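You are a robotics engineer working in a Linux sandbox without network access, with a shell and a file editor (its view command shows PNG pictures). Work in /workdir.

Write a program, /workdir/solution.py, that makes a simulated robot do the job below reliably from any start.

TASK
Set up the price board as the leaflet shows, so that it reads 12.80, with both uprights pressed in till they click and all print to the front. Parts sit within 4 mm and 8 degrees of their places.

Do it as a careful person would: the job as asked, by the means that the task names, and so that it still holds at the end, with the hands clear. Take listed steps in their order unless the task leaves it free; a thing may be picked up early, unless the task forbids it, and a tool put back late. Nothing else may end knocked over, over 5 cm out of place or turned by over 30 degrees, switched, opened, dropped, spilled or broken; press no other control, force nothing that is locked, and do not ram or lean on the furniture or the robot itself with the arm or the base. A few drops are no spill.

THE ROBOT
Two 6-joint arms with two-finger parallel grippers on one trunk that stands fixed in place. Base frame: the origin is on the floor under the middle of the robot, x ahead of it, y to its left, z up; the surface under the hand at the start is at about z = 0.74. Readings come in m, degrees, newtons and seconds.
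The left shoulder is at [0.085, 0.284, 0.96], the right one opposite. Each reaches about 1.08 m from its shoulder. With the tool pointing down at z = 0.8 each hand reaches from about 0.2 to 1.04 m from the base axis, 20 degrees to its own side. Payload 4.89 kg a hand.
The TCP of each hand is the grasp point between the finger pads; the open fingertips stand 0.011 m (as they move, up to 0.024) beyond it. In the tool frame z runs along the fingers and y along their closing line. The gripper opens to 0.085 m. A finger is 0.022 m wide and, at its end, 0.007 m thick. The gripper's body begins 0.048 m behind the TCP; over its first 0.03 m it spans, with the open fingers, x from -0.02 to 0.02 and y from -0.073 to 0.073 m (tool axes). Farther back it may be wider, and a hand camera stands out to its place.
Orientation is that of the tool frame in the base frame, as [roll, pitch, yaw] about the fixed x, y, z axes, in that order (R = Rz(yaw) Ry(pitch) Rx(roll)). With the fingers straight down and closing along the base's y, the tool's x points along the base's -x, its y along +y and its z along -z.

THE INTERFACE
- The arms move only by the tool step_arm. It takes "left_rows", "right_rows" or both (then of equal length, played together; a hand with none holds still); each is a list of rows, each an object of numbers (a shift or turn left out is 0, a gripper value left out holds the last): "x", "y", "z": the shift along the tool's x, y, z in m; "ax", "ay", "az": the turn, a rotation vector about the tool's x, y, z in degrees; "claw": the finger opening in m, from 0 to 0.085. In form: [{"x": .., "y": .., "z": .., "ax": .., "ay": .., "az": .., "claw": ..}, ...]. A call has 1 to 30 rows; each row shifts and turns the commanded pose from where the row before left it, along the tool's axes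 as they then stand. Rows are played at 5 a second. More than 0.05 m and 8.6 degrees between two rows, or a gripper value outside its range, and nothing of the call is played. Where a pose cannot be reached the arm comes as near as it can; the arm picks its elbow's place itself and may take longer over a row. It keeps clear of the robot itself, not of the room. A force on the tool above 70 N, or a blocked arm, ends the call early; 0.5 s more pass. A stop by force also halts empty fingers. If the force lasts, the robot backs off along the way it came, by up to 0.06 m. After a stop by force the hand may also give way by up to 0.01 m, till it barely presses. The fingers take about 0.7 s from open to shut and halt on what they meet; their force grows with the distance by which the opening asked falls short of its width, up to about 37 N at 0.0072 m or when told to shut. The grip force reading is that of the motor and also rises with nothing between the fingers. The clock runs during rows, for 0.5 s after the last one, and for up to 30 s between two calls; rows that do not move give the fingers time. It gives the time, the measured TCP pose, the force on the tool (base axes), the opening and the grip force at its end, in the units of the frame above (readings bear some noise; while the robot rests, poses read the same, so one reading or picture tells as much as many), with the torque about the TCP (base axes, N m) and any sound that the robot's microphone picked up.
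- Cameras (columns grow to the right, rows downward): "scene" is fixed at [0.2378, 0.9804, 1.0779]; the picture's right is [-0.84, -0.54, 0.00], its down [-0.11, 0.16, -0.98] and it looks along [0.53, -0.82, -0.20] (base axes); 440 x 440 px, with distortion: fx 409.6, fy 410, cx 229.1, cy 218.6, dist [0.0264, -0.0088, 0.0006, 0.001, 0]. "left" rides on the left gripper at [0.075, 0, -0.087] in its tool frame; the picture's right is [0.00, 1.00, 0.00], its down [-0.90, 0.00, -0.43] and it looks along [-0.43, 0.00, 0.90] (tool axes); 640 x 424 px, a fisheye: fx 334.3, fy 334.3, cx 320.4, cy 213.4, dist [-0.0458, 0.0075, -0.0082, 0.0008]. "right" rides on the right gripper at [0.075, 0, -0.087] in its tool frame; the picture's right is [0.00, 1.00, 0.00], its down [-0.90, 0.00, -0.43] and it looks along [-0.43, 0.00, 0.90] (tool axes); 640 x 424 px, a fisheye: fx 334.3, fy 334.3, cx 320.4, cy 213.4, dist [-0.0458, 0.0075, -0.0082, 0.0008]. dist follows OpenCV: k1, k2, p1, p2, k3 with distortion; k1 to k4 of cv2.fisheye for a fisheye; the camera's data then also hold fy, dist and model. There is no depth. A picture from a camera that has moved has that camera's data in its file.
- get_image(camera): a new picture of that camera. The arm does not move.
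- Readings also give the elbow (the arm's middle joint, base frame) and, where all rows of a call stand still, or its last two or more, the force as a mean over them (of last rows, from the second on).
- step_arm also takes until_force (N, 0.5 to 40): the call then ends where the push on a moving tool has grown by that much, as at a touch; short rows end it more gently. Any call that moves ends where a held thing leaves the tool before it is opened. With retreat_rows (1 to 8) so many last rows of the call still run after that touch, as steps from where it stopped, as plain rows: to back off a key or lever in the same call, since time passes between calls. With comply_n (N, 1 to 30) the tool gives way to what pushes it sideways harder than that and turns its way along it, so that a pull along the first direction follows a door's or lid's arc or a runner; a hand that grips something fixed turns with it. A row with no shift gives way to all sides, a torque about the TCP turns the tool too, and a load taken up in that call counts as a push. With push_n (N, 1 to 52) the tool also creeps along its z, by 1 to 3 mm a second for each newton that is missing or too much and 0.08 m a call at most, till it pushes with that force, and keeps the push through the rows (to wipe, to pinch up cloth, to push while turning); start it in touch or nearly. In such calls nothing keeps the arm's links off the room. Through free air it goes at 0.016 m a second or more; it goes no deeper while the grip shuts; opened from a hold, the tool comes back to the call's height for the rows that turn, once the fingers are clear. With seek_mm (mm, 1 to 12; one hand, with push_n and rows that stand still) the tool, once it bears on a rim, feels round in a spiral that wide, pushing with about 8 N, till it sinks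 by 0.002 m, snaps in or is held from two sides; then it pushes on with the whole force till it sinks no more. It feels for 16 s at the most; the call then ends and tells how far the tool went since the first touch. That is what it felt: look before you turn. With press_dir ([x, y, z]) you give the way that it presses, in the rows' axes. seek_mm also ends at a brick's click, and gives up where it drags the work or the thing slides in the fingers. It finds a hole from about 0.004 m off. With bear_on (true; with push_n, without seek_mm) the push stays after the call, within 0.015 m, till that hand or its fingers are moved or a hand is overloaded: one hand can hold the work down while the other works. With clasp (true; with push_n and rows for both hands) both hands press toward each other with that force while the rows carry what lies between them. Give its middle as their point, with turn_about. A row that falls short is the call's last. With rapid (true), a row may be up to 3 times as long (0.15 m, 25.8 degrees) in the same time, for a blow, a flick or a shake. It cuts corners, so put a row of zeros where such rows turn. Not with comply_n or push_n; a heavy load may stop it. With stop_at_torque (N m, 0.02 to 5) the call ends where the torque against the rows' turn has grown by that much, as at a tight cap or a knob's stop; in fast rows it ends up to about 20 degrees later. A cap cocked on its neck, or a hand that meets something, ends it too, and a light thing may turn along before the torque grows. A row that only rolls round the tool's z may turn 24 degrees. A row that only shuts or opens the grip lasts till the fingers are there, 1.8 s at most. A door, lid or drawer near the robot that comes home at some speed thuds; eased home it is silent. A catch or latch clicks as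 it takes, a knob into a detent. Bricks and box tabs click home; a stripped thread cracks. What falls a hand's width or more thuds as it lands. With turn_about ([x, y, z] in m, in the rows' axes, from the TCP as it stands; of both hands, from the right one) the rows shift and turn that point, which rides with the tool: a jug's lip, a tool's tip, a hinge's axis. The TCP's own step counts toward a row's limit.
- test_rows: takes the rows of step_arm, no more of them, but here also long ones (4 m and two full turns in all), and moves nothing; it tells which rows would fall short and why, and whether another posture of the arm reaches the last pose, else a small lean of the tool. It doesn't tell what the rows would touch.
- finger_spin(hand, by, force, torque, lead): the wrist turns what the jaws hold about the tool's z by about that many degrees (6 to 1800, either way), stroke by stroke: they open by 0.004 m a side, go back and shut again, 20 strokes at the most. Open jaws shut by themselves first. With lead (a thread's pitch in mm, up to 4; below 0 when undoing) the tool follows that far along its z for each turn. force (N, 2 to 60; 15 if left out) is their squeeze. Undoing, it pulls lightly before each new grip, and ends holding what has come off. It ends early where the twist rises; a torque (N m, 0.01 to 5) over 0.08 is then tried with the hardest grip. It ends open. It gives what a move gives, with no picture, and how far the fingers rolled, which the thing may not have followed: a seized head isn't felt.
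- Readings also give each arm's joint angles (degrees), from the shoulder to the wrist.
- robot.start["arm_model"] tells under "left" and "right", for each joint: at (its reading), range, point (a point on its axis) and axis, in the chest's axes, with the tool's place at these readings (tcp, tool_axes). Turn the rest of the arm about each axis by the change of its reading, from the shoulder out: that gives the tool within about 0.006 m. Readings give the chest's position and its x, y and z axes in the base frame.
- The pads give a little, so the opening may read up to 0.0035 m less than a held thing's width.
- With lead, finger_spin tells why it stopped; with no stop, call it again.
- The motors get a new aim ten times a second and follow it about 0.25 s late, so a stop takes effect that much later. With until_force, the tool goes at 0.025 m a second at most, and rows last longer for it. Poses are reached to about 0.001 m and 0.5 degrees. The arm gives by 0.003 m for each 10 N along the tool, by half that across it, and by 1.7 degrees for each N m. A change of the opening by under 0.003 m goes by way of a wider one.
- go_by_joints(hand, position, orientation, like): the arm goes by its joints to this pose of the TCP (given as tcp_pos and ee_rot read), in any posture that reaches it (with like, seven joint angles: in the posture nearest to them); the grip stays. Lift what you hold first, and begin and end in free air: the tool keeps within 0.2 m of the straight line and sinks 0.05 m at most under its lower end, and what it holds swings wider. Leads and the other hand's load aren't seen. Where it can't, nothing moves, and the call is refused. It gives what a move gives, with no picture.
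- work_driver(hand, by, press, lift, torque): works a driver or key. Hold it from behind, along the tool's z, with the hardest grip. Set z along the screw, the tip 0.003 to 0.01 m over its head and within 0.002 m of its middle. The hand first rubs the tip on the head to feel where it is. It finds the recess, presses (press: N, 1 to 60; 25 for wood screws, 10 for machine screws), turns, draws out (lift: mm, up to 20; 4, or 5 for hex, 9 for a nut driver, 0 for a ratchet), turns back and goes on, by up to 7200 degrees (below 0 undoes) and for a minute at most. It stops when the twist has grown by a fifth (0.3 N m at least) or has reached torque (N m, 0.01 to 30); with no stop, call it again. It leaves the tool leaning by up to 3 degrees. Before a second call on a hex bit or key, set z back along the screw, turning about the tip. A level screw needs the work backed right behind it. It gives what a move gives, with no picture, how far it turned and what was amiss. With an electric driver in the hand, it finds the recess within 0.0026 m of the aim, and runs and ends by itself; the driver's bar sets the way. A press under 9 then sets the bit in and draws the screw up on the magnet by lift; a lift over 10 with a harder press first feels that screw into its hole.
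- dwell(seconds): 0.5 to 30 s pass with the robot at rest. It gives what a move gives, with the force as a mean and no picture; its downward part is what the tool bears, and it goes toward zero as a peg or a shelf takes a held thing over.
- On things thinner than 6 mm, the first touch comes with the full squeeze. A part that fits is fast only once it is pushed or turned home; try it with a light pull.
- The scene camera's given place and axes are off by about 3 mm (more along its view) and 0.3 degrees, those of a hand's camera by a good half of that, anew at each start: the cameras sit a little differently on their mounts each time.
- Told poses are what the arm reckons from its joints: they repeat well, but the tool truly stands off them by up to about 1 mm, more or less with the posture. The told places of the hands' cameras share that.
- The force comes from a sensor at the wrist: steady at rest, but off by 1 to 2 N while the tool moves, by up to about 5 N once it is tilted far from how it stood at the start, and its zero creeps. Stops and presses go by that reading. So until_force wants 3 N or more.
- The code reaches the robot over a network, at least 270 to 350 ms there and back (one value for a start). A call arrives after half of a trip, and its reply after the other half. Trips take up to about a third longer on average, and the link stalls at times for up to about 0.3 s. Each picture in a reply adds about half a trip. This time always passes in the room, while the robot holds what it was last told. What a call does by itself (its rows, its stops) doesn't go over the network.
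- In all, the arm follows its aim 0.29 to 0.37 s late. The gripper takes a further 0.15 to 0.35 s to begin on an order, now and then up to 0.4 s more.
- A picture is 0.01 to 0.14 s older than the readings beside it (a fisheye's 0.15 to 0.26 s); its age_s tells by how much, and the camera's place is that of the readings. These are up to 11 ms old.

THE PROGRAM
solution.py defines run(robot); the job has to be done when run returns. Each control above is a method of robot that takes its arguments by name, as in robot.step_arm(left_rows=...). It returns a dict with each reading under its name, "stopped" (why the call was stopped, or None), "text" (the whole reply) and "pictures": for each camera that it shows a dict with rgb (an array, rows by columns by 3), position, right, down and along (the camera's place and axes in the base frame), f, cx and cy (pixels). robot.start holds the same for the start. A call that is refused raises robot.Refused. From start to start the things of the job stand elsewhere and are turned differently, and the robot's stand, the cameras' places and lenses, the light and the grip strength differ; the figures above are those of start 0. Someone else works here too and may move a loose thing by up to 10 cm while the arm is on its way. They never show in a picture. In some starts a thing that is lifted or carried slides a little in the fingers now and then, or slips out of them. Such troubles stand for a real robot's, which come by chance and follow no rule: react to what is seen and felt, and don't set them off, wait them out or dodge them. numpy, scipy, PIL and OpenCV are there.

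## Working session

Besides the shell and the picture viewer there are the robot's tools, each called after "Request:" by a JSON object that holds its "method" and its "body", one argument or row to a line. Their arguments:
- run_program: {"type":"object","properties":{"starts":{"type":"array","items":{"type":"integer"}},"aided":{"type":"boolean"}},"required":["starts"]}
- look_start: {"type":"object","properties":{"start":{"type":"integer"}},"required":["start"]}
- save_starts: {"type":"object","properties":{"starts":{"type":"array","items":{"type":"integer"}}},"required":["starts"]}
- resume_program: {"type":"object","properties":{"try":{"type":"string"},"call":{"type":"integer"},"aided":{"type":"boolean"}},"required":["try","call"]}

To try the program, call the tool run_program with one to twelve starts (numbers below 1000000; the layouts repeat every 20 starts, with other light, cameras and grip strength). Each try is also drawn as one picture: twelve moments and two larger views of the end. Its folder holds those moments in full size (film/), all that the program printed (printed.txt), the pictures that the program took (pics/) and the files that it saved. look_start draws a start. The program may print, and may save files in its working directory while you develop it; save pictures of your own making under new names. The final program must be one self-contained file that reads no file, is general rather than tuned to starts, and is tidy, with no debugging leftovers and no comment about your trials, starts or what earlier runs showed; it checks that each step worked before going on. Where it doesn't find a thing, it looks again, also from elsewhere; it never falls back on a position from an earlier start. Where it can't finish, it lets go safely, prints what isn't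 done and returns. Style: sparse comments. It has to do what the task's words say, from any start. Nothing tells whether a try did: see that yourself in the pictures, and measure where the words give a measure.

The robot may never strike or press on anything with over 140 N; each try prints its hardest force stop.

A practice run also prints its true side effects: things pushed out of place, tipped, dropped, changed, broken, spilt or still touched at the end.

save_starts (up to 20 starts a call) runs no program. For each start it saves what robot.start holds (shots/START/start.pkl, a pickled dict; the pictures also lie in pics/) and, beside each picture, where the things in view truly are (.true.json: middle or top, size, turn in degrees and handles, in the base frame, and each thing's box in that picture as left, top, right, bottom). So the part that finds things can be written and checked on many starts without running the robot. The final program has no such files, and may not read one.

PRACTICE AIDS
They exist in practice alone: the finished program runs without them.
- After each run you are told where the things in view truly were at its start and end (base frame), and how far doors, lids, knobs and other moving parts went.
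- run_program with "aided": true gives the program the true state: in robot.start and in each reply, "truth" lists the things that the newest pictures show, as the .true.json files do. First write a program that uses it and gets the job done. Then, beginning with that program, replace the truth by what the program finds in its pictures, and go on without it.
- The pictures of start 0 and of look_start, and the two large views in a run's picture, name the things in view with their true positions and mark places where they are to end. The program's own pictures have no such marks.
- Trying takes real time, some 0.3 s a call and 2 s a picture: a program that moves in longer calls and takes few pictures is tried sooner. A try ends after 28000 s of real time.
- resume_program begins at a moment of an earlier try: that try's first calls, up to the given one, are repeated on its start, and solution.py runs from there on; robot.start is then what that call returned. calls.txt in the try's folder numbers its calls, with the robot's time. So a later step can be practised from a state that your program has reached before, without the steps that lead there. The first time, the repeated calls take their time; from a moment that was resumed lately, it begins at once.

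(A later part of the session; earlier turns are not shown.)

```bash
cd /workdir && cat src/d_wide.py src/e_robot.py
```

```text
# ---------------------------------------------------------------- wide searches for a part that has slid or fallen

def depth_map(view, solids):
    """The distance to the nearest of the (pose, shape) solids at each pixel; infinite where there is none."""
    h, w = view.rgb.shape[:2]
    rays = view.rays(np.stack(np.meshgrid(np.arange(0.5, w, 2), np.arange(0.5, h, 2)), -1)).reshape(-1, 3)
    depth = np.full(len(rays), np.inf, np.float32)
    for pose, shape in solids:
        eye, local = apply(inv(pose), view.pose[:3, 3]), rays @ pose[:3, :3] + 1e-12
        for box in shape.boxes - eye:
            middle, radius = box.mean(0), np.linalg.norm(box[1] - box[0]) / 2
            limit = middle @ middle - radius ** 2
            near = np.flatnonzero(local @ middle > (np.sqrt(limit) if limit > 0 else -np.inf))
            t = box[:, None] / local[near]
            enter, leave = t.min(0).max(1), t.max(0).min(1)
            hit = (enter < leave) & (enter > 0)
            depth[near[hit]] = np.minimum(depth[near[hit]], enter[hit])
    return cv2.resize(depth.reshape(h // 2, w // 2), (w, h), interpolation=cv2.INTER_NEAREST)


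class Probe:
    """A view with the distance to what is known at each pixel."""

    def __init__(self, view, solids):
        self.view, self.eye = view, view.pose[:3, 3]
        self.depth = depth_map(view, view.screens + list(solids))

    def pixels(self, points, slack=0.004):
        """Row and column of each point, and whether it can be seen."""
        uv = self.view.project(points)
        u, v = np.moveaxis(np.clip(np.round(uv), 0, np.array(self.depth.shape[::-1]) - 1).astype(int), -1, 0)
        in_front = np.linalg.norm(points - self.eye, axis=-1) < self.depth[v, u] + slack
        return uv, (v, u), self.view.inside(uv) & in_front


def carry(poses, vectors, w=1):
    """Points (w = 1) or directions (w = 0) as they lie at each of the poses."""
    return vectors @ poses[:, :3, :3].transpose(0, 2, 1) + w * poses[:, None, :3, 3]


def random_turns(count, rng):
    poses = np.tile(np.eye(4), (count, 1, 1))
    poses[:, :3, :3] = Rotation.from_quat(rng.normal(size=(count, 4))).as_matrix()
    return poses


def scatter(poses, spread, pivot, rng):
    """Each pose shifted and turned about the pivot at random (mm and degrees)."""
    v = rng.normal(size=(len(poses), 6)) * spread * np.repeat([MM, DEG], 3)
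    moves = np.tile(np.eye(4), (len(poses), 1, 1))
    moves[:, :3, :3], moves[:, :3, 3] = Rotation.from_rotvec(v[:, 3:]).as_matrix(), v[:, :3]
    return poses @ shift(*pivot) @ moves @ shift(*-pivot)


def climb(score, poses, spread, pivot, keep=40, laps=10, tries=20):
    """The best poses climb the score by shrinking random steps. Returns scores and poses, best first."""
    rng = np.random.default_rng(0)
    scores = np.concatenate([score(poses[i:i + 1000]) for i in range(0, len(poses), 1000)])
    for lap in range(laps):
        order = np.argsort(-scores)[:keep if lap < laps // 2 else max(keep // 3, 1)]
        scores, poses = scores[order], poses[order]
        trials = scatter(np.repeat(poses, tries, axis=0), np.multiply(spread, 0.8 ** lap), pivot, rng)
        results = score(trials).reshape(-1, tries)
        best = results.argmax(1) + tries * np.arange(len(poses))
        better = results.max(1) > scores
        scores[better], poses[better] = results.max(1)[better], trials[best][better]
    order = np.argsort(-scores)
    return scores[order], poses[order]


def edge_scorer(probes, shape, blur=1.4):
    """A function that rates poses by how much of the shape's outline lies on edges in the pictures."""
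    lengths = np.linalg.norm(shape.edges[:, 1] - shape.edges[:, 0], axis=1)
    counts = np.clip(np.round(lengths / 0.006), 1, 10).astype(int)
    edge = np.repeat(np.arange(len(counts)), counts)
    along = np.concatenate([(np.arange(n) + 0.5) / n for n in counts])[:, None]
    ways = (shape.edges[:, 1] - shape.edges[:, 0])[edge]
    points, steps = shape.edges[edge, 0] + along * ways, ways / counts[edge, None]
    inwards, firsts, slopes = 0.3 * MM * shape.inward[edge], np.cumsum(counts) - counts, []
    for probe in probes:
        smooth = cv2.GaussianBlur(probe.view.rgb, (0, 0), blur)
        level = 25 + cv2.GaussianBlur(smooth.mean(2), (0, 0), 8)
        slopes.append(np.stack(np.gradient(smooth, axis=(1, 0)), -1) / level[..., None, None])

    def score(poses):
        world, total = carry(poses, points), np.zeros(len(poses))
        for probe, slope in zip(probes, slopes):
            uv, index, seen = probe.pixels(world)
            to_eye = np.einsum('nji,nj->ni', poses[:, :3, :3], probe.eye - poses[:, :3, 3])[:, None] - points
            facing = np.einsum('mfc,nmc->nmf', shape.faces[edge], to_eye)
            way, inward = (probe.view.project(world + carry(poses, v, 0)) - uv for v in (0.1 * steps, inwards))
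            length = np.linalg.norm(way, axis=-1) + 1e-9
            way /= length[..., None]
            normal = way[..., ::-1] * [-1, 1]
            normal *= np.sign((normal * inward).sum(-1) + 1e-12)[..., None]
            across, lengthwise = (np.einsum('nmcd,nmd->nmc', slope[index], v) for v in (normal, way))
            tinted = shape.tints[edge].any(1) & ~(facing > 0).all(-1)
            contrast = np.where(tinted, (across * shape.tints[edge]).sum(-1), np.abs(across).mean(-1))
            contrast = np.maximum(contrast - 1.5 * np.abs(lengthwise).mean(-1), 0)
            weight = 10 * length * (seen & (facing >= 0).any(-1))
            shown, worth = (np.add.reduceat(v, firsts, axis=1) for v in (weight, weight * contrast / (contrast + 0.02)))
            total += (np.sqrt(shown) * (worth / (shown + 1e-9) - 0.4)).sum(1)
        return total
    return score


def print_scorer(probes, marks, near):
    """A function that rates poses round `near` by how well the pictures show the printed marks, up to 1 for each."""
    rng, samples = np.random.default_rng(0), []
    for mark in marks:
        points = rng.choice(mark.points, 200)
        kernel = np.exp(-0.5 * (cdist(points, mark.points) / 0.002) ** 2)
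        samples.append((points, mark.normal, kernel @ mark.shades / kernel.sum(1, keepdims=True)))
    blurs = [0.0023 * probe.view.focal[0] / np.linalg.norm(near[:3, 3] - probe.eye) for probe in probes]
    images = [np.log(cv2.GaussianBlur(probe.view.rgb, (0, 0), blur) + 15) for probe, blur in zip(probes, blurs)]

    def score(poses):
        total = np.zeros(len(poses))
        for (probe, image), (points, normal, wanted) in lattice(zip(probes, images), samples):
            to_eye = probe.eye - carry(poses, points.mean(0)[None])[:, 0]
            facing = dot(poses[:, :3, :3] @ normal, to_eye) > 0.3 * np.linalg.norm(to_eye, axis=1)
            _, index, seen = probe.pixels(carry(poses[facing], points))
            weight = np.sqrt(seen / np.maximum(seen.sum(1, keepdims=True), 1))[..., None]
            shading = np.linalg.qr(weight * (points + normal))[0]
            a, b = (v - shading @ (shading.transpose(0, 2, 1) @ v) for v in (weight * wanted, weight * image[index]))
            aa, ab, bb = (dot(u, v).sum(1) for u, v in ((a, a), (a, b), (b, b)))
            total[facing] += seen.mean(1) * np.maximum(ab, 0) ** 2 / ((aa + 0.02) * (bb + 0.09 * aa + 1e-6))
        return total
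    return score


def part_scorer(probes, part, near):
    """A function that rates a part's poses round `near` by its outline and its print."""
    edges, prints = edge_scorer(probes, part.shape), print_scorer(probes, part.prints(), near)
    ways = turnings(part.shape) if part.lost or part.sightings is not None else [np.eye(4)]
    return lambda poses: edges(poses) + 40 * np.max([prints(poses @ way) for way in ways], axis=0)


def slide_search(probes, part):
    """The pose of a held part that may have slid and turned between the pads."""
    rng, tool, centre = np.random.default_rng(0), part.carrier.pose, np.zeros(3)
    looks = part_scorer(probes, part, part.pose)

    def score(tools):
        poses = tools @ part.offset
        palm, pads = part.shape.distance(carry(inv(poses) @ tool, np.array([(0, 0, -0.044), (0, 0, 0.006)]))).T
        return looks(poses) - 100 * ((palm < 0) | (pads > 0.02))

    down = tool[:3, :3] @ (-tool[2, :3] * (1, 0, 1))
    drops = np.array([shift(*down * drop) @ tool for drop in np.linspace(0, sag(tool, part.pose, part.shape), 800)])
    starts = np.vstack([tool[None], scatter(drops, (3, 0, 3, 0, 3, 0), centre, rng)]
                       + [scatter(np.tile(tool, (2000, 1, 1)), spread, centre, rng)
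                          for spread in ((12, 0, 16, 0, 14, 0), (130 * part.shape.size.max(), 0, 12, 0, 4, 0))])
    return climb(score, starts, (4, 0.4, 4, 0, 3, 0), centre, keep=24)[1][0] @ part.offset


def covered(view, pose, shape):
    """1 at the pixels on and next to the shape at this pose, else 0."""
    return cv2.dilate(np.isfinite(depth_map(view, [(pose, shape)])).astype(np.float32), np.ones((7, 7)))


def change_map(probe, before, table, vacated):
    """From -1 where a picture is as before to 1 where it has changed; 0 where the part or its shadow was before."""
    view, (pose, shape) = probe.view, vacated
    h, w = view.rgb.shape[:2]
    rays = view.rays(np.stack(np.meshgrid(np.arange(w), np.arange(h)), -1))
    depth = np.minimum(probe.depth, np.clip((table - probe.eye[2]) / np.minimum(rays[..., 2], -1e-3), 0, 2))
    spots = probe.eye + rays * depth[..., None]
    old = before.sample(before.project(spots))
    new, old = (np.log(cv2.GaussianBlur(np.maximum(image, 0), (0, 0), 1.0) + 15) for image in (view.rgb, old))
    new -= np.median((new - old)[::4, ::4], axis=(0, 1))
    square = np.ones((3, 3))
    step = np.maximum(new - cv2.dilate(old, square), 0) - np.maximum(cv2.erode(old, square) - new, 0)
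    light, grey = step.mean(2), ramp(np.ptp(step, axis=2), 0.14, 0.07)
    shadow = grey * ramp(light, -0.8, -0.6) * (light < 0)
    near = shape.distance(apply(inv(pose), spots)) < 0.07
    lifted = ramp(np.ptp(step, axis=2) - 0.4 * light, 0.1, 0.04) * (light > 0) * near
    changed = ramp(np.abs(step).max(2), 0.025, 0.11) * (1 - 0.35 * shadow - 0.5 * lifted)
    return ((2 * changed - 1) * (1 - covered(view, pose, shape))).astype(np.float32)


def region_scorer(probes, changes, shape):
    """A function that rates poses by how much of the shape falls on what has changed: about 1 for each view."""
    points, normals, areas = shape.patches(max(0.008, shape.size.max() / 18))
    areas = areas / np.prod(np.sort(shape.size)[1:]) * 0.5 ** 2

    def score(poses):
        world, ways, total = carry(poses, points), carry(poses, normals, 0), np.zeros(len(poses))
        for probe, change in zip(probes, changes):
            _, index, seen = probe.pixels(world)
            to_eye = probe.eye - world
            cover = areas * np.maximum((ways * to_eye).sum(-1), 0) / np.linalg.norm(to_eye, axis=-1) ** 3
            total += (cover * seen * change[index]).sum(1)
        return total
    return score


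def fallen_poses(probes, changes, shape, table, allowed, rng, count=6000):
    """Random poses of the shape, most of them lying flat, at spots that have changed in several views."""
    spots = [np.zeros((0, 3))]
    smooth = [cv2.blur(change, (5, 5)) for change in changes]
    for probe, change in zip(probes, smooth):
        pixels = np.argwhere(change > 0.1)[:, ::-1]
        if len(pixels):
            rays = probe.view.rays(rng.choice(pixels, 6000))
            heights = np.minimum(rng.exponential(rng.choice((0.015, 0.1), len(rays))), 0.3)
            spots.append(probe.eye + rays * ((table + heights - probe.eye[2]) / np.minimum(rays[:, 2], -0.1))[:, None])
    spots = np.vstack(spots)
    spots = spots[allowed(spots)]
    if not len(spots):
        return np.zeros((0, 4, 4))
    votes = sum(change[index] * seen for change, (_, index, seen) in zip(smooth, (p.pixels(spots) for p in probes)))
    spots = spots[np.argsort(-votes)[:1500]]
    sides = [T for T in Rotation.create_group('O').as_matrix() if np.abs(T[2]) @ shape.size < 0.03]
    lying = Rotation.from_rotvec(np.outer(rng.uniform(0, 2 * np.pi, count), UP)).as_matrix() @ rng.choice(sides, count)
    poses = random_turns(count, rng)
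    poses[::2, :3, :3] = lying[::2]
    inner = shape.middle + shape.size * rng.uniform(-0.4, 0.4, (count, 3))
    poses[:, :3, 3] = rng.choice(spots, count) - np.einsum('nij,nj->ni', poses[:, :3, :3], inner)
    return poses


def rolled(pose, shape):
    """A bar along the same line with each of its sides up in turn, and with either end first."""
    axis = shape.size.argmax()
    frame = Rotation.align_vectors([pose[:3, axis], UP], [(1, 0, 0), UP], (1e6, 1))[0]
    poses = np.tile(shift(*apply(pose, shape.middle)), (24, 1, 1))
    poses[:, :3, :3] = (frame * Rotation.create_group('O')).as_matrix()
    return poses[np.abs(poses[:, :3, axis] @ pose[:3, axis]) > 0.9] @ shift(*-shape.middle)


def support_scorer(solids, shape, table):
    """A function that gives, for poses of the shape, minus the mm by which it floats or sinks into something."""
    points = shape.skin[np.linspace(0, len(shape.skin) - 1, 60).astype(int)]
    points = np.vstack([points] + [lattice(*box.T) for box in shape.boxes])

    def score(poses):
        world = carry(poses, points)
        least = world[..., 2].min(1) - table
        for pose, solid in solids:
            least = np.minimum(least, solid.distance(apply(inv(pose), world)).min(1))
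        return -np.maximum(np.abs(least / MM - 0.5) - 1, 0)
    return score


def shades(view, points):
    """The log colours at these points, smoothed over about a millimetre."""
    blur = 1.2 * MM * view.focal[0] / np.linalg.norm(points.reshape(-1, 3).mean(0) - view.pose[:3, 3])
    return np.log(np.maximum(view.sample(view.project(points), cv2.GaussianBlur(view.rgb, (0, 0), blur)), 0) + 15)


def streak(view, points):
    """How plainly a dark or a bright line runs along a strip of points (across by lengthwise), up to 1."""
    levels = np.log(np.maximum(view.sample(view.project(points)), 0) + 15).mean(2)
    levels = gaussian_filter1d(levels, 4, axis=1, mode='nearest')
    dips = [np.minimum(np.maximum.accumulate(v), np.maximum.accumulate(v[::-1])[::-1]) - v for v in (levels, -levels)]
    depth = np.median(np.max(dips, axis=1), axis=1).max()
    return depth / (depth + 0.07)


def likeness(mark, view, pose):
    """How well the picture shows the mark on a part at this pose, up to 1; None if that face can't be seen."""
    to_eye = apply(inv(pose), view.pose[:3, 3]) - mark.points.mean(0)
    seen = view.clear(apply(pose, mark.points))
    if mark.normal @ to_eye < 0.4 * np.linalg.norm(to_eye) or seen.mean() < 0.5:
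        return None
    if mark.shades is None:
        across = len(np.unique(mark.points[:, 1]))
        strip = mark.points.reshape(across, -1, 3)[:, seen.reshape(across, -1).all(0)]
        return streak(view, apply(pose, strip)) if strip.shape[1] > 12 else None
    points, size = mark.points[seen], np.ptp(mark.points, axis=0)
    waves = np.array(lattice(*[np.arange(1 + int(s / 0.01)) / max(s, MM) for s in size]))
    shading = np.cos(np.pi * waves * (points - mark.points.min(0))[:, None]).prod(2)
    detail = np.linalg.pinv(shading, 1e-3)
    slips = np.array(lattice(*[(0,) if k else (-2, -1, 0, 1, 2) for k in mark.normal])) * MM
    found = shades(view, apply(pose, points + slips[:, None]))
    found = found - shading @ (detail @ found)
    wanted = mark.shades[seen] - shading @ (detail @ mark.shades[seen])
    spread = wanted.std() * np.hypot(found.std((1, 2)), 0.3 * wanted.std())
    return max(((wanted * found).mean((1, 2)) / (spread + 1e-9)).max(), 0.0)


# ---------------------------------------------------------------- the robot

OPEN = 0.085
UPPER_ARM, FOREARM, ARM_OFFSET, WRIST_LINK, WRIST_TO_TCP = 0.425, 0.392, 0.134, 0.1, 0.242


class Trouble(Exception):
    """A step did not work."""


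class Dropped(Trouble):
    """A part has left the fingers."""


class Hand:
    def __init__(self, name, start):
        self.name = name
        self.side = 1 if name == 'left' else -1
        self.read(start)
        self.aim = self.pose
        self.claw = OPEN
        self.holds = 0.0
        self.mount = inv(self.pose) @ camera_pose(start['pictures'][name])
        self.mend = np.eye(4)
        self.mends = []
        model = start['arm_model'][name]
        self.shoulder = np.add(start['chest position'], model['point'][0])
        self.limits = np.delete(np.array(model['range'], float), 2, axis=0) + (4, -4)
        self.limits[2, 0], self.limits[4] = 14, (15, 165)

    def read(self, reply):
        self.pose = shift(*reply[self.name + '_tcp_pos']) @ turn(*reply[self.name + '_ee_rot'])
        self.force = np.array(reply[self.name + '_contact_force'])
        self.width = reply[self.name + '_width']

    def lag(self):
        """What has to be added to a pose for the arm to get there."""
        return inv(self.pose) @ self.aim

    def rows(self, path):
        steps = [untwist(inv(A) @ B) / np.repeat([1, DEG], 3) for A, B in zip(path, path[1:])]
        return [dict(zip(('x', 'y', 'z', 'ax', 'ay', 'az', 'claw'), map(float, (*step, self.claw)))) for step in steps]

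    @contextlib.contextmanager
    def supposing(self, pose):
        saved, self.pose = self.pose, pose
        try:
            yield
        finally:
            self.pose = saved

    def calibrate(self, picture):
        """Corrects the camera's told place by where it sees its own open fingers."""
        told = camera_pose(picture)

        def fitted(start):
            view, fingers = View(picture, start), Body(open_fingers_shape(), self.pose, reach=16)
            fit([view], [fingers], (2.0, 0.25), rounds=3)
            return fingers.match, view.pose

        match, pose = max((fitted(told @ at(z=z)) for z in range(-8, 9, 2)), key=lambda result: result[0])
        self.mends.append((match, untwist(inv(told) @ pose)))
        least = max(0.6, max(match for match, _ in self.mends) - 0.1)
        self.mend = twist(np.median([mend for match, mend in self.mends if match > least] or [np.zeros(6)], axis=0))

    def posture(self, tools):
        """The six joint angles at these poses of the tool, and the corners from the elbow to the wrist."""
        mirror = np.array([1, self.side, 1])
        x, z = tools[..., :3, 0] * mirror, tools[..., :3, 2] * mirror
        wrist = (tools[..., :3, 3] - self.shoulder) * mirror - WRIST_TO_TCP * z
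        radius = np.maximum(np.hypot(wrist[..., 0], wrist[..., 1]), ARM_OFFSET)
        heading = np.arctan2(wrist[..., 1], wrist[..., 0]) + np.arcsin(ARM_OFFSET / radius)
        ahead = np.stack([np.cos(heading), np.sin(heading), 0 * heading], -1)
        aside = np.cross(UP, ahead)
        link = np.cross(z, aside)
        link /= np.linalg.norm(link, axis=-1, keepdims=True) + 1e-12
        end = wrist - WRIST_LINK * link
        far, high = dot(end, ahead), end[..., 2]
        stretch = (far ** 2 + high ** 2 - UPPER_ARM ** 2 - FOREARM ** 2) / (2 * UPPER_ARM * FOREARM)
        bend = np.arccos(np.clip(stretch, -1, 1)) - np.maximum(stretch - 1, 0)
        lift = np.arctan2(far, high) - np.arctan2(FOREARM * np.sin(bend), UPPER_ARM + FOREARM * np.cos(bend))
        pitch = (lift + bend + np.arctan2(link[..., 2], dot(link, ahead)) + 76 * DEG) % (2 * np.pi) - 76 * DEG
        swing, roll = np.arccos(np.clip(-dot(z, aside), -1, 1)), np.arctan2(-dot(x, np.cross(link, z)), -dot(x, link))
        elbow = UPPER_ARM * (np.sin(lift)[..., None] * ahead + np.cos(lift)[..., None] * UP)
        corners = np.stack([elbow, end + ARM_OFFSET * aside, end, wrist], -2) * mirror + self.shoulder
        return np.stack([-heading, lift, bend, pitch, swing, roll], -1) / DEG, corners

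    def excess(self, joints):
        return np.maximum(self.limits[:, 0] - joints, joints - self.limits[:, 1]).max(-1)

    def reaches(self, tools):
        """Which of these poses the arm takes without nearing a limit, stretching out or flipping."""
        return self.excess(self.posture(tools)[0]) < 0

    def follow(self, poses, step):
        """The poses on the way from the first of these to the last; None if the arm can't follow them.
        If it starts beyond a limit, it may not get any farther beyond."""
        way = np.array([T for A, B in zip(poses, poses[1:]) for T in between(A, B, step, 15)])
        joints = self.posture(np.vstack([[poses[0]], way]))[0]
        excess = self.excess(joints)
        return list(way) if excess.max() <= max(excess[0], 0) and np.abs(np.diff(joints, axis=0)).max() < 60 else None

    def wrist(self, tool):
        """Points along the forearm and the wrist."""
        corners = self.posture(tool)[1]
        return np.vstack([np.linspace(a, b, n) for a, b, n in zip(corners, corners[1:], (8, 4, 3))])


def between(A, B, step, spin):
    """Poses on the straight way from A to B, B included."""
    way = B[:3, 3] - A[:3, 3]
    swing = untwist(inv(A) @ B)[3:]
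    n = int(max(1, np.ceil(np.linalg.norm(way) / step - 1e-6), np.ceil(np.linalg.norm(swing) / DEG / spin - 1e-6)))
    return [shift(*way * i / n) @ A @ twist(np.r_[0, 0, 0, swing * i / n]) for i in range(1, n + 1)]


class Rig:
    def __init__(self, robot):
        self.robot = robot
        self.left, self.right = self.hands = [Hand(name, robot.start) for name in ('left', 'right')]
        self.reply = robot.start
        self.clicked = False

    def other(self, hand):
        return self.left if hand is self.right else self.right

    def take(self, reply):
        self.reply = reply
        for hand in self.hands:
            hand.read(reply)
        sounds = [line for line in reply['text'].split('\n') if 'heard' in line]
        self.clicked |= any('snap' in line or 'click' in line for line in sounds)

    def check_holds(self):
        for hand in self.hands:
            if hand.width < 0.5 * hand.holds:
                raise Dropped(f'a part slipped out of the {hand.name} hand')

    def play(self, paths, **options):
        """Plays lists of poses, one for each hand named. Returns why it was stopped, or None."""
        while any(paths.values()):
            paths = {hand: between(hand.aim, path[0], 0.049, 8.5) + path[1:] if path else [hand.aim]
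                     for hand, path in paths.items()}
            length = min(max(map(len, paths.values())), 30)
            played = {hand: ([hand.aim] + path + path[-1:] * length)[:length + 1] for hand, path in paths.items()}
            paths = {hand: path[length:] for hand, path in paths.items()}
            rows = {hand.name + '_rows': hand.rows(path) for hand, path in played.items()}
            self.take(self.robot.step_arm(**rows, **options))
            stopped = self.reply['stopped']
            for hand, path in played.items():
                off = apart(path[-1], hand.pose)[0]
                if stopped and "row's line" in stopped:
                    fine = [T for A, B in zip(path, path[1:]) for T in between(A, B, 0.0002, 0.2)]
                    hand.aim = min(fine, key=lambda T: np.linalg.norm((T - hand.pose)[:3] * [0.1, 0.1, 0.1, 1]))
                else:
                    hand.aim = hand.pose if stopped or off > 0.004 + 0.0004 * np.linalg.norm(hand.force) else path[-1]
                stopped = stopped or ('the arm fell short' if off > 0.025 else None)
            self.check_holds()
            if stopped:
                return stopped
        return None

    def move(self, routes, step=0.045, spin=8.0, settle=2, **options):
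        paths = {}
        for hand, route in routes.items():
            legs = [between(A, B, step, spin) + [B] for A, B in zip([hand.aim] + list(route), route)
                    if not np.allclose(A, B)]
            paths[hand] = sum(legs, [])[:-1] + [route[-1]] * (settle if legs else max(settle, 1))
        return self.play(paths, **options)

    def go(self, hand, *route, claw=None, **options):
        if claw is not None:
            hand.claw = claw
        return self.move({hand: route}, **options)

    def grip(self, hand, claw):
        self.go(hand, hand.aim, claw=claw, settle=1)

    def look(self, hand, picture=None):
        picture = picture or self.robot.get_image(camera=hand.name)['pictures'][hand.name]
        if hand.width > 0.084 and len(hand.mends) < 5:
            hand.calibrate(picture)
        screens = [(h.pose, gripper_shape(h.width)) for h in self.hands]
        return View(picture, camera_pose(picture) @ hand.mend, screens)

    def viewpoint(self, hand, eye, target, yaw=0.0):
        """The tool pose that puts the hand's camera at `eye`, looking at `target`."""
        along = np.subtract(target, eye) / np.linalg.norm(np.subtract(target, eye))
        right = turn(z=yaw)[:3, 1]
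        right = right - along * (along @ right)
        right /= np.linalg.norm(right)
        T = shift(*eye)
        T[:3, :3] = np.c_[right, np.cross(along, right), along]
        return T @ inv(hand.mount)
```

```bash
cd /workdir && cat src/f_table.py src/g_base.py
```

```text
# ---------------------------------------------------------------- the table and what stands on it

FACING = -90.0
ALL_YAWS, RACK_YAWS = np.arange(0, 360, 3.0), np.arange(FACING - 40, FACING + 41, 2.0)
ON_TABLE = (5, 5, 0.3, 0.05, 0.05, 2)
CAMERA_PLAY = (0.7, 0.15)
WRIST_RADIUS = 0.062
RACK_TOP, RAIL_LANES = 8, (-108, -7)


class Thing:
    """Something whose pose is kept relative to what carries it: a rack, the base, a hand, or None."""

    def __init__(self, name, shape, carrier=None, offset=None):
        self.name, self.shape, self.carrier, self.offset = name, shape, carrier, offset
        self.lost = self.fallen = False
        self.marks = list(MARKS.get(shape, ()))
        self.sightings = None
        self.surveyed = None
        self.misses, self.pushed_from = [], []

    @property
    def pose(self):
        return self.offset if self.carrier is None else self.carrier.pose @ self.offset

    @pose.setter
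    def pose(self, pose):
        self.offset = pose if self.carrier is None else inv(self.carrier.pose) @ pose

    def pass_to(self, carrier):
        pose, self.carrier = self.pose, carrier
        self.pose = pose

    def lose(self):
        self.pass_to(None)
        self.lost = True

    def prints(self):
        return [] if self.shape in MARKS else self.marks

    def credit(self, body, views):
        """How well a body that was fitted to these views stands for this part; 0 if it doesn't."""
        scores = [likeness(mark, view, body.pose) for mark in self.prints() for view in views if self.sightings is None]
        shown = max((score for score in scores if score is not None), default=0.4)
        sure = body.match >= 0.42 and shown > 0.3 and body.seen >= (6 if shown > 0.6 else 15)
        return body.seen * body.match * (0.5 + shown) * sure


class Table:
    """Where things are, as last seen, and how to get about between them."""

    def __init__(self, rig):
        self.rig = rig
        self.z = 0.74
        self.edge = None
        self.doubts = []
        self.frame = []
        self.rng = np.random.default_rng(0)
        self.base, self.rail = Thing('base', BASE), Thing('top rail', RAIL)
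        self.figure_rack, self.frame_rack = Thing('figure rack', FIGURE_RACK), Thing('frame rack', FRAME_RACK)
        self.tiles = [Thing('figure tile', TILE, self.figure_rack, at(*place, 10)) for place in RACK_PLACES[:6]]
        self.star = Thing('star', STAR, self.figure_rack, at(*RACK_PLACES[7], 10))
        self.unit = Thing('unit tile', UNIT, self.figure_rack, at(*RACK_PLACES[8], 10))
        self.uprights = [Thing('upright', UPRIGHT, self.frame_rack, at(x, 107, 10)) for x in (-50, 50)]
        self.name_panel = Thing('name panel', NAME_PANEL, self.frame_rack, at(0, 30, 8))
        self.offer_panel = Thing('offer panel', OFFER_PANEL, self.frame_rack, at(0, -45, 8))
        self.things = [self.base, self.figure_rack, self.frame_rack, self.rail, self.star, self.unit, self.name_panel,
                       self.offer_panel] + self.tiles + self.uprights

    def on(self, carrier):
        return [t for t in self.things if t.carrier is carrier]

    def known(self):
        return [t for t in self.things
                if not t.lost and t.offset is not None and getattr(t.carrier, 'offset', True) is not None]

    def solids(self, but=()):
        return [(t.pose, t.shape) for t in self.known() if t not in but]

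    def obstacles(self, but=()):
        """The solids, and what is kept clear of without being measured."""
        left, right = self.figure_rack.pose, self.frame_rack.pose
        return self.solids(but) + self.doubts + [(left, LEAFLET_ZONE), (left, FIGURE_RIM), (right, FRAME_RIM)]

    def middle(self):
        """The spot between the racks where the board is built."""
        y = (self.figure_rack.pose[1, 3] + self.frame_rack.pose[1, 3]) / 2
        return np.array([max(self.edge + 0.15, 0.66), y, self.z])

    def holds(self, points):
        """Which points are over the part of the table that the hands can work on."""
        x, y = points[..., 0], points[..., 1]
        return (x > self.edge - 0.01) & (x < 1.2) & (np.abs(y - self.middle()[1]) < 0.62)

    def survey(self):
        rig = self.rig
        views = [rig.look(hand, rig.robot.start['pictures'][hand.name]) for hand in rig.hands]
        for eye_x, aim_x, eye_y, aim_y in ((0.42, 0.76, 0.3, 0.25), (0.66, 1.05, 0.2, 0.12), (0.52, 0.7, 0.2, 0.0),
                                           (0.64, 1.0, 0.45, 0.5)):
            goals = {hand: rig.viewpoint(hand, (eye_x, hand.side * eye_y, 1.16), (aim_x, hand.side * aim_y, self.z))
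                     for hand in rig.hands}
            rig.move({hand: [shift(z=max(1.04 - hand.aim[2, 3], 0)) @ hand.aim, goal] for hand, goal in goals.items()})
            views += [rig.look(hand) for hand in rig.hands]
            if len(views) >= 6 and all(self.find(t, views) for t in (self.base, self.frame_rack, self.figure_rack)):
                self.edge = self.find_edge(views)
                if self.find(self.rail, views):
                    return
        raise Trouble('not every part was found')

    def find_edge(self, views):
        """The x of the table's front edge, between the racks."""
        racks = np.array([self.figure_rack.pose[:3, 3], self.frame_rack.pose[:3, 3]])
        sure = racks[:, 0].min() - 0.14
        xs, ys = np.arange(sure - 0.2, sure + 0.03, 0.002), racks[:, 1].mean() + np.linspace(-0.25, 0.25, 26)
        pale = colour_at(views, self.z, 'pale', np.stack(np.meshgrid(xs, ys, [self.z], indexing='ij'), -1)[:, :, 0])
        share = (pale > 0.5).mean(1)
        rise = share[8:] - share[:-8]
        if rise.max() < 0.3:
            return sure
        return min(sure, xs[4:-4][rise > 0.9 * rise.max()].max())

    def load(self, thing):
        """The parts that are seen as one with a thing: all that stand in a rack, or the frame on the base."""
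        return self.frame if thing is self.base else self.on(thing)

    def laden(self, thing):
        shape = Shape().add(thing.shape, (0, 0, 0))
        for part in self.load(thing):
            shape.add(part.shape, part.offset[:3, 3] / MM)
        return shape

    def measure(self, views, bodies, camera_play=CAMERA_PLAY, rounds=3):
        """Fits the bodies of a {thing: body} dict; whatever else is known may hide them. Nothing is stored."""
        rest = self.solids(but=[part for thing in bodies for part in (thing, *self.load(thing))])
        views = [copy.copy(view) for view in views]
        for view in views:
            view.screens = view.screens + rest
        fit(views, list(bodies.values()), camera_play if len(views) > 1 else (0, 0), rounds)
        return views

    def steady_base(self):
        """The base for a fit in which little of it shows: held near where it was last seen from above."""
        return Body(self.laden(self.base), self.base.surveyed, (0.8, 0.8, 0.3, 0.1, 0.1, 0.3), reach=4)

    def floor(self, thing, pose):
        on_rack = thing is self.rail and np.all(np.abs(apply(inv(self.frame_rack.pose), pose[:3, 3])[:2]) < 0.14)
        return self.z + RACK_TOP * MM * on_rack

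    def pattern(self, thing):
        """The colours by which a thing is searched for, its possible turns, and the score of a likely find."""
        places = [tile.offset[:2, 3] / MM for tile in self.tiles if tile.carrier is self.figure_rack]
        return {self.base: (BASE_PATTERN, ALL_YAWS, 0.5), self.rail: (RAIL_PATTERN, ALL_YAWS[:60], 0.5),
                self.frame_rack: (FRAME_RACK_PATTERN, RACK_YAWS, 0.4),
                self.figure_rack: (figure_rack_pattern(places), RACK_YAWS, 0.3)}[thing]

    def find(self, thing, views, near=None):
        """Searches the pictures for something that lies on the table."""
        pattern, yaws, least = self.pattern(thing)
        best, found = 0.0, thing.pose
        for score, pose in search(views, self.z, pattern, yaws, near, count=4 if thing is self.rail else 1):
            stray = thing is self.rail and (pose[0, 3] < self.edge
                                            or BASE.distance(apply(inv(self.base.pose), pose[:3, 3])) < 0.005)
            if score > 0.3 * least and not stray:
                thing.pose = shift(z=self.floor(thing, pose) - self.z) @ pose
                body = Body(self.laden(thing), thing.pose, ON_TABLE, reach=10)
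                self.measure(views, {thing: body})
                if body.match > (0.38 if score > least else 0.62) and score + body.match > best:
                    best, found = score + body.match, body.pose
        thing.pose = found
        if best:
            thing.surveyed = found
        return best > 0

    def confirm(self, thing, views):
        """Refines the pose of something that lies on the table, if it is still where it was."""
        pivot = inv(thing.pose) @ shift(*apply(thing.pose, thing.shape.middle))
        body = Body(self.laden(thing), thing.pose, ON_TABLE, pivot)
        self.measure(views, {thing: body})
        if body.match > 0.55 and body.seen >= 15:
            thing.pose = thing.surveyed = body.pose
            return True
        return False

    def overlook(self, hand, point, bearings=(0,), height=0.36):
        """A picture of this point from above, or None if the hand can't get there."""
        for back, bearing in itertools.product((0.18, 0.3, 0.42), bearings):
            eye = point + turn(z=bearing)[:3, :3] @ (-back, 0, height)
            if self.visit(hand, self.rig.viewpoint(hand, eye, point, bearing)):
                return self.rig.look(hand)
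        return None

    def locate(self, thing, hand):
        """Looks for the thing round where it was last seen, then from other sides and farther off."""
        views = []
        for bearing, height in ((0, 0.36), (-35, 0.36), (35, 0.36), (0, 0.46)):
            views += filter(None, [self.overlook(hand, thing.pose[:3, 3], (bearing, 0), height)])
            near = thing.pose[:3, 3] if len(views) < 3 else None
            if views and (self.find(thing, views, near) or len(views) > 1 and self.confirm(thing, views)):
                return
        raise Trouble(f'the {thing.name} was not found again')

    def room(self, hand, pose, width=None, but=(), arms=True, sagging=False):
        """How far the gripper, its load and the wrist are from the table, the things and the other arm."""
        load, other = self.on(hand), self.rig.other(hand)
        moving = [(pose, gripper_shape(max(hand.width, hand.claw) if width is None else width))]
        moving += [(pose @ t.offset, t.shape) for t in load if t not in but]
        moving += [(shift(z=-sag(pose, T, shape)) @ T, shape) for T, shape in moving[1:] if sagging]
        solids = self.obstacles(but=load + list(but)) + [(other.pose, gripper_shape(other.width))] * arms
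        points, wrist = np.vstack([apply(T, shape.skin) for T, shape in moving]), hand.wrist(pose)
        gaps = [points[:, 2].min() - self.z] + [gap(*a, *b) for a in moving for b in solids]
        from_wrist = [wrist[:, 2].min() - self.z] + [shape.distance(apply(inv(T), wrist)).min() for T, shape in solids]
        if arms:
            other_wrist = other.wrist(other.pose)
            from_wrist += [cdist(points, other_wrist).min(), cdist(wrist, other_wrist).min() - WRIST_RADIUS - 0.02]
        return min(min(gaps), min(from_wrist) - WRIST_RADIUS)

    def passable(self, hand, poses, need, **options):
        """Whether the hand gets along these poses with this much room."""
        start = (poses[0] is hand.aim or hand.reaches(poses[0])) and self.room(hand, poses[0], **options) >= need
        way = start and hand.follow(poses, 0.03)
        return bool(way) and all(self.room(hand, T, **options) >= need for T in way)

    def route(self, hand, goal):
        """The lowest clear way to the goal: up, across and down, else a detour. None if there is none."""
        if not hand.reaches(goal) or self.room(hand, goal) < 0.001:
            return None
        tight = min(0.008, self.room(hand, hand.aim), self.room(hand, goal)) - 0.002
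        low = min(hand.aim[2, 3], goal[2, 3])
        heights = np.arange(low, max(low + 0.1, 1.26), 0.04)
        for ample, lean, height, flip in lattice((True, False), (0, 0.8), heights, (False, True)):
            first, last = (shift(*max(height - T[2, 3], 0) * np.array([-lean * (T[0, 3] > 0.85), 0, 1])) @ T
                           for T in (hand.aim, goal))
            across = [first] + [shift(*(first[:3, 3] + last[:3, 3]) / 2) @ DOWN] * flip + [last]
            legs = [hand.follow(poses, 0.035) for poses in ([hand.aim, first], across, [last, goal])]
            wide = 0.028 if ample else 0.012
            if all(legs) and all(self.room(hand, T, sagging=ample) >= wide for T in across + legs[1]) \
                    and all(self.room(hand, T) >= tight for T in legs[0] + legs[2]):
                return across + [goal]
        return self.detour(hand, goal)

    def detour(self, hand, goal):
        """Grows random clear ways from the hand and from the goal till two of them can be joined."""
        trees = [[([T], self.room(hand, T))] for T in (hand.aim, goal)]
        for lap in range(400):
            tree, others = trees[lap % 2], trees[1 - lap % 2]
            way, room = tree[-1 - min(int(self.rng.exponential(3)), len(tree) - 1)]
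            size = self.rng.choice((0.15, 0.4, 1))
            step = shift(*size * self.rng.normal((-0.02, 0, 0.04), 0.06)) @ way[-1]
            step = step @ twist(size * self.rng.normal((0, 0, -0.03, 0, 0, 0), (0, 0, 0.02, 0.25, 0.25, 0.6)))
            roomy = min(self.room(hand, step), 0.02) if hand.reaches(step) else -1
            need = min(room, 0.015)
            if roomy < need or step[2, 3] > 1.3 or not self.passable(hand, [way[-1], step], need - 0.002):
                continue
            tree.append((way + [step], roomy))
            costs = [np.dot(apart(step, rest[-1]), (1, 0.003)) - 10 * min(room, 0.02) for rest, room in others]
            rest, room = others[np.argmin(costs)]
            if min(room, roomy) > 0.012 and self.passable(hand, [step, rest[-1]], 0.012):
                return ((rest + [step] + way[::-1]) if lap % 2 else (way + [step] + rest[::-1]))[1:]
        return None

    def drive(self, hand, way):
        """Tells whether the hand got to the end of the way. It backs off if it was stopped."""
        if not way:
            return False
        if self.rig.go(hand, *way) or apart(hand.pose, way[-1])[0] > 0.012:
            self.rig.go(hand, at(z=50) @ hand.aim)
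            return False
        return True

    def visit(self, hand, goal):
        """Takes the hand to the goal if it can get there; the other hand makes way if it is empty."""
        other = self.rig.other(hand)
        if not hand.reaches(goal) or self.room(hand, goal, arms=False) < 0.001:
            return False
        way = self.route(hand, goal)
        if not (way or other.holds or self.parked(other)) and self.drive(other, self.route(other, self.parking(other))):
            way = self.route(hand, goal)
        return self.drive(hand, way)

    def travel(self, hand, goal, claw=None):
        if claw is not None:
            hand.claw = claw
        if not self.visit(hand, goal):
            raise Trouble(f'no clear way for the {hand.name} hand')

    def arrange(self, goals):
        """Takes both hands, open, to these poses; the one whose way is clear goes first."""
        for hand in sorted(goals, key=lambda hand: self.route(hand, goals[hand]) is None):
            self.travel(hand, goals[hand], OPEN)

    def parking(self, hand):
        return shift(0.5, self.middle()[1] + 0.42 * hand.side, 1.1) @ DOWN

    def parked(self, hand):
        return apart(hand.aim, self.parking(hand))[0] < 0.02

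    def park(self, hand):
        if not self.parked(hand):
            self.travel(hand, self.parking(hand))


# ---------------------------------------------------------------- bringing the base to the front, facing the robot

BASE_HALF = (0.135, 0.065)


def floor_gap(places, obstacles):
    """For the base at each (x, y, yaw), its distance from the nearest of the (pose, half sizes) rectangles."""
    def outline(half):
        return np.array(frame_points(*half) + lattice(*zip(half, np.negative(half)))) @ [1, 1j]

    def distance(z, half):
        over = np.stack([np.abs(z.real), np.abs(z.imag)], -1) - half
        return (np.linalg.norm(np.maximum(over, 0), axis=-1) + np.minimum(over.max(-1), 0)).min(-1)

    places = np.asarray(places, float)
    middle, spin = places[..., :1] + 1j * places[..., 1:2], np.exp(1j * places[..., 2:] * DEG)
    least = np.full(places.shape[:-1], np.inf)
    for T, half in obstacles:
        other, other_spin = T[0, 3] + 1j * T[1, 3], np.exp(1j * yaw_of(T) * DEG)
        least = np.minimum(least, distance((middle + spin * outline(BASE_HALF) - other) / other_spin, half))
        least = np.minimum(least, distance((other + other_spin * outline(half) - middle) / spin, BASE_HALF))
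    return least


class BaseMover:
    """The base is too heavy for one hand, so it is dragged, and turned with the open fingers astride its strip."""

    def __init__(self, table):
        self.table, self.rig, self.base = table, table.rig, table.base
        self.x = table.middle()[0]

    def obstacles(self, rail=True):
        t = self.table
        return [(t.figure_rack.pose, (0.11, 0.14)), (t.frame_rack.pose, (0.14, 0.145))] \
            + [(t.rail.pose, (0.128, 0.012))] * rail

    def places(self, xs, yaw):
        ys = np.arange(self.table.frame_rack.pose[1, 3], self.table.figure_rack.pose[1, 3], 0.01)
        return np.array(list(itertools.product(xs, ys, [yaw])))

    def stand(self):
        places = self.places([self.x], FACING)
        gaps = floor_gap(places, self.obstacles(rail=False))
        return places[gaps.argmax()], gaps.max()

    def in_place(self):
        (x, y, _), gap = self.stand()
        now = flat(self.base.pose)
        return abs(wrap(now[2] - FACING)) < 6 and -0.02 < now[0] - x < 0.025 and abs(now[1] - y) < 0.03 \
            and floor_gap(now, self.obstacles()) > min(gap - 0.01, 0.018)

    def plan(self, rail=True):
        """The next move's target (x, y, yaw), and the least clearance on the whole way to the stand."""
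        now, (stand, _), obstacles = flat(self.base.pose), self.stand(), self.obstacles(rail)

        def cost(gaps):
            return 20 * np.maximum(0.022 - gaps, 0) + 100 * np.maximum(0.008 - gaps, 0)

        def slide(A, B):
            A, B = np.broadcast_arrays(A, B)
            gaps = floor_gap(np.linspace(A, B, 9), obstacles)
            slack = np.maximum(0.022 - gaps[0], 0) * np.linspace(1, 0, 9).reshape((9,) + (1,) * (A.ndim - 1))
            return (gaps + slack).min(0), np.linalg.norm((B - A)[..., :2], axis=-1)

        goal, swing, least = np.r_[stand[:2], now[2]], wrap(FACING - now[2]), np.inf
        if abs(swing) >= 6:
            spots = np.vstack([now, self.places(np.arange(self.table.edge + 0.085, 0.8, 0.02), now[2])])
            spots = spots[spots[:, 0] < 0.8]
            swings = [s for s in (swing, swing - 360, swing + 360) if abs(s) < 210]
            gaps = np.array([floor_gap(np.linspace(spots, spots + (0, 0, s), 19), obstacles).min(0) for s in swings])
            ways = [np.linalg.norm(spots[:, :2] - p[:2], axis=1) for p in (now, stand)]
            costs = cost(gaps) + ways[0] + ways[1] + 0.12 * (ways[0] > 0) + 0.05 * (ways[1] > 0.015)
            k, i = np.unravel_index(costs.argmin(), costs.shape)
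            goal, least = spots[i], gaps[k, i]
            least = min(least, slide(np.r_[goal[:2], FACING], stand)[0])
            if ways[0][i] == 0:
                return now + (0, 0, swings[k]), least
        vias = np.vstack([goal, self.places(np.arange(self.x, max(now[0], self.x) + 0.03, 0.03), now[2])[::2]])
        (gap_1, way_1), (gap_2, way_2) = slide(now, vias), slide(vias, goal)
        gaps = np.minimum(gap_1, gap_2)
        i = np.argmin(cost(gaps) + way_1 + way_2 + 0.05 * (way_2 > 0) + 9 * (way_1 < 0.008))
        return vias[i], min(least, gaps[i])

    def rail_in_the_way(self):
        return self.plan()[1] < min(self.plan(rail=False)[1], 0.02) - 0.004 \
            or floor_gap(self.stand()[0], self.obstacles()) < min(self.stand()[1], 0.02) - 0.004

    def drag_grips(self, goal):
        """(cost, tool pose in the base's frame, width) of holds on the strip and on the sockets."""
        way = apply(inv(self.base.pose), np.r_[goal[:2], self.table.z])[:2]
        way /= np.linalg.norm(way)
        holds = [(x, STRIP_Y, 0, 0.018) for x in (0, -50, 50, -105, 105)]
        holds += [(x, SOCKET_Y, yaw, width) for x in (-SOCKET_X, SOCKET_X) for yaw, width in ((0, 0.03), (90, 0.036))]
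        for (x, y, yaw, width), flip, tilt in itertools.product(holds, (0, 180), (0, -15, 15, -30, 30, -42, 42)):
            tips = at(x, y, PLATE_TOP + 2.5 + 11 * abs(np.sin(tilt * DEG))) @ turn(z=yaw + flip) @ DOWN @ turn(y=tilt)
            lever = abs(x * way[1] - y * way[0])
            cost = lever / 40 + (x * way[0] + y * way[1] < -60) + abs(tilt) / 40
            yield cost, tips @ shift(z=-tip_depth(width)), width + 0.024

    def fork_grips(self, goal):
        side = np.sign(goal[2] - yaw_of(self.base.pose))
        for flip in (0, 180):
            yield 0, at(0, STRIP_Y, 27.5) @ turn(z=flip - 90 - 33 * side) @ DOWN, OPEN

    def choose(self, grips, goal):
        """The best hand and grip that can take the base to the goal, with the tool's poses on the way."""
        now = flat(self.base.pose)
        count = 2 + int(max(np.linalg.norm(goal[:2] - now[:2]) / 0.02, abs(goal[2] - now[2]) / 5))
        path = [planar(*place, self.table.z) for place in np.linspace(now, goal, count)]
        pose = self.base.pose
        options = [(cost + 0.2 * (pose @ grip)[0, 0] - hand.side * (pose @ grip)[1, 3], hand, grip, claw)
                   for (cost, grip, claw), hand in itertools.product(grips, self.rig.hands)]
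        for _, hand, grip, claw in sorted(options, key=lambda option: option[0]):
            poses = [shift(z=0.05) @ path[0] @ grip] + [T @ grip for T in path]
            way = hand.reaches(poses[0]) and hand.follow(poses + [shift(z=0.05) @ poses[-1]], 0.12)
            if way and all(self.table.room(hand, T, claw, but=[self.base], arms=False) > 0.002 for T in way[::2]):
                return hand, grip, claw, path
        return None

    def step(self):
        """One drag or turn."""
        table, rig, base = self.table, self.rig, self.base
        now, goal = flat(base.pose), self.plan()[0]
        turning = abs(goal[2] - now[2]) > 1
        for share in (1, 0.6, 0.3):
            part = now + (goal - now) * share + (0, 0, np.sign(goal[2] - now[2]) * 8 * turning)
            choice = self.choose(list((self.fork_grips if turning else self.drag_grips)(part)), part)
            if choice:
                break
        else:
            raise Trouble('the base is out of reach')
        hand, grip, claw, path = choice
        table.park(rig.other(hand))
        planned = base.pose
        table.travel(hand, shift(z=0.05) @ planned @ grip, claw)
        if not table.confirm(base, [rig.look(hand)]):
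            table.locate(base, hand)
        off, twisted = apart(planned, base.pose)
        if off > 0.008 or twisted > 3:
            return
        if apart(hand.aim, shift(z=0.05) @ planned @ grip)[0] > 0.01:
            table.travel(hand, shift(z=0.05) @ planned @ grip, claw)
        path = [T @ inv(planned) @ base.pose for T in path]
        rig.go(hand, shift(z=0.03) @ base.pose @ grip)
        if not rig.go(hand, base.pose @ grip, until_force=6):
            if not turning:
                rig.grip(hand, 0.0)
            rig.play({hand: [T @ grip for T in path[1:] + path[-1:] * 2]})
            if turning:
                rig.go(hand, hand.aim @ turn(z=5 * np.sign(goal[2] - now[2])))
            else:
                rig.grip(hand, claw)
            base.pose = planar(*flat(hand.pose @ inv(grip)), table.z) @ turn(z=-2 * np.sign(goal[2] - now[2]) * turning)
        rig.go(hand, shift(z=0.05) @ hand.aim)
        if not table.confirm(base, [rig.look(hand)]):
            table.locate(base, hand)
```

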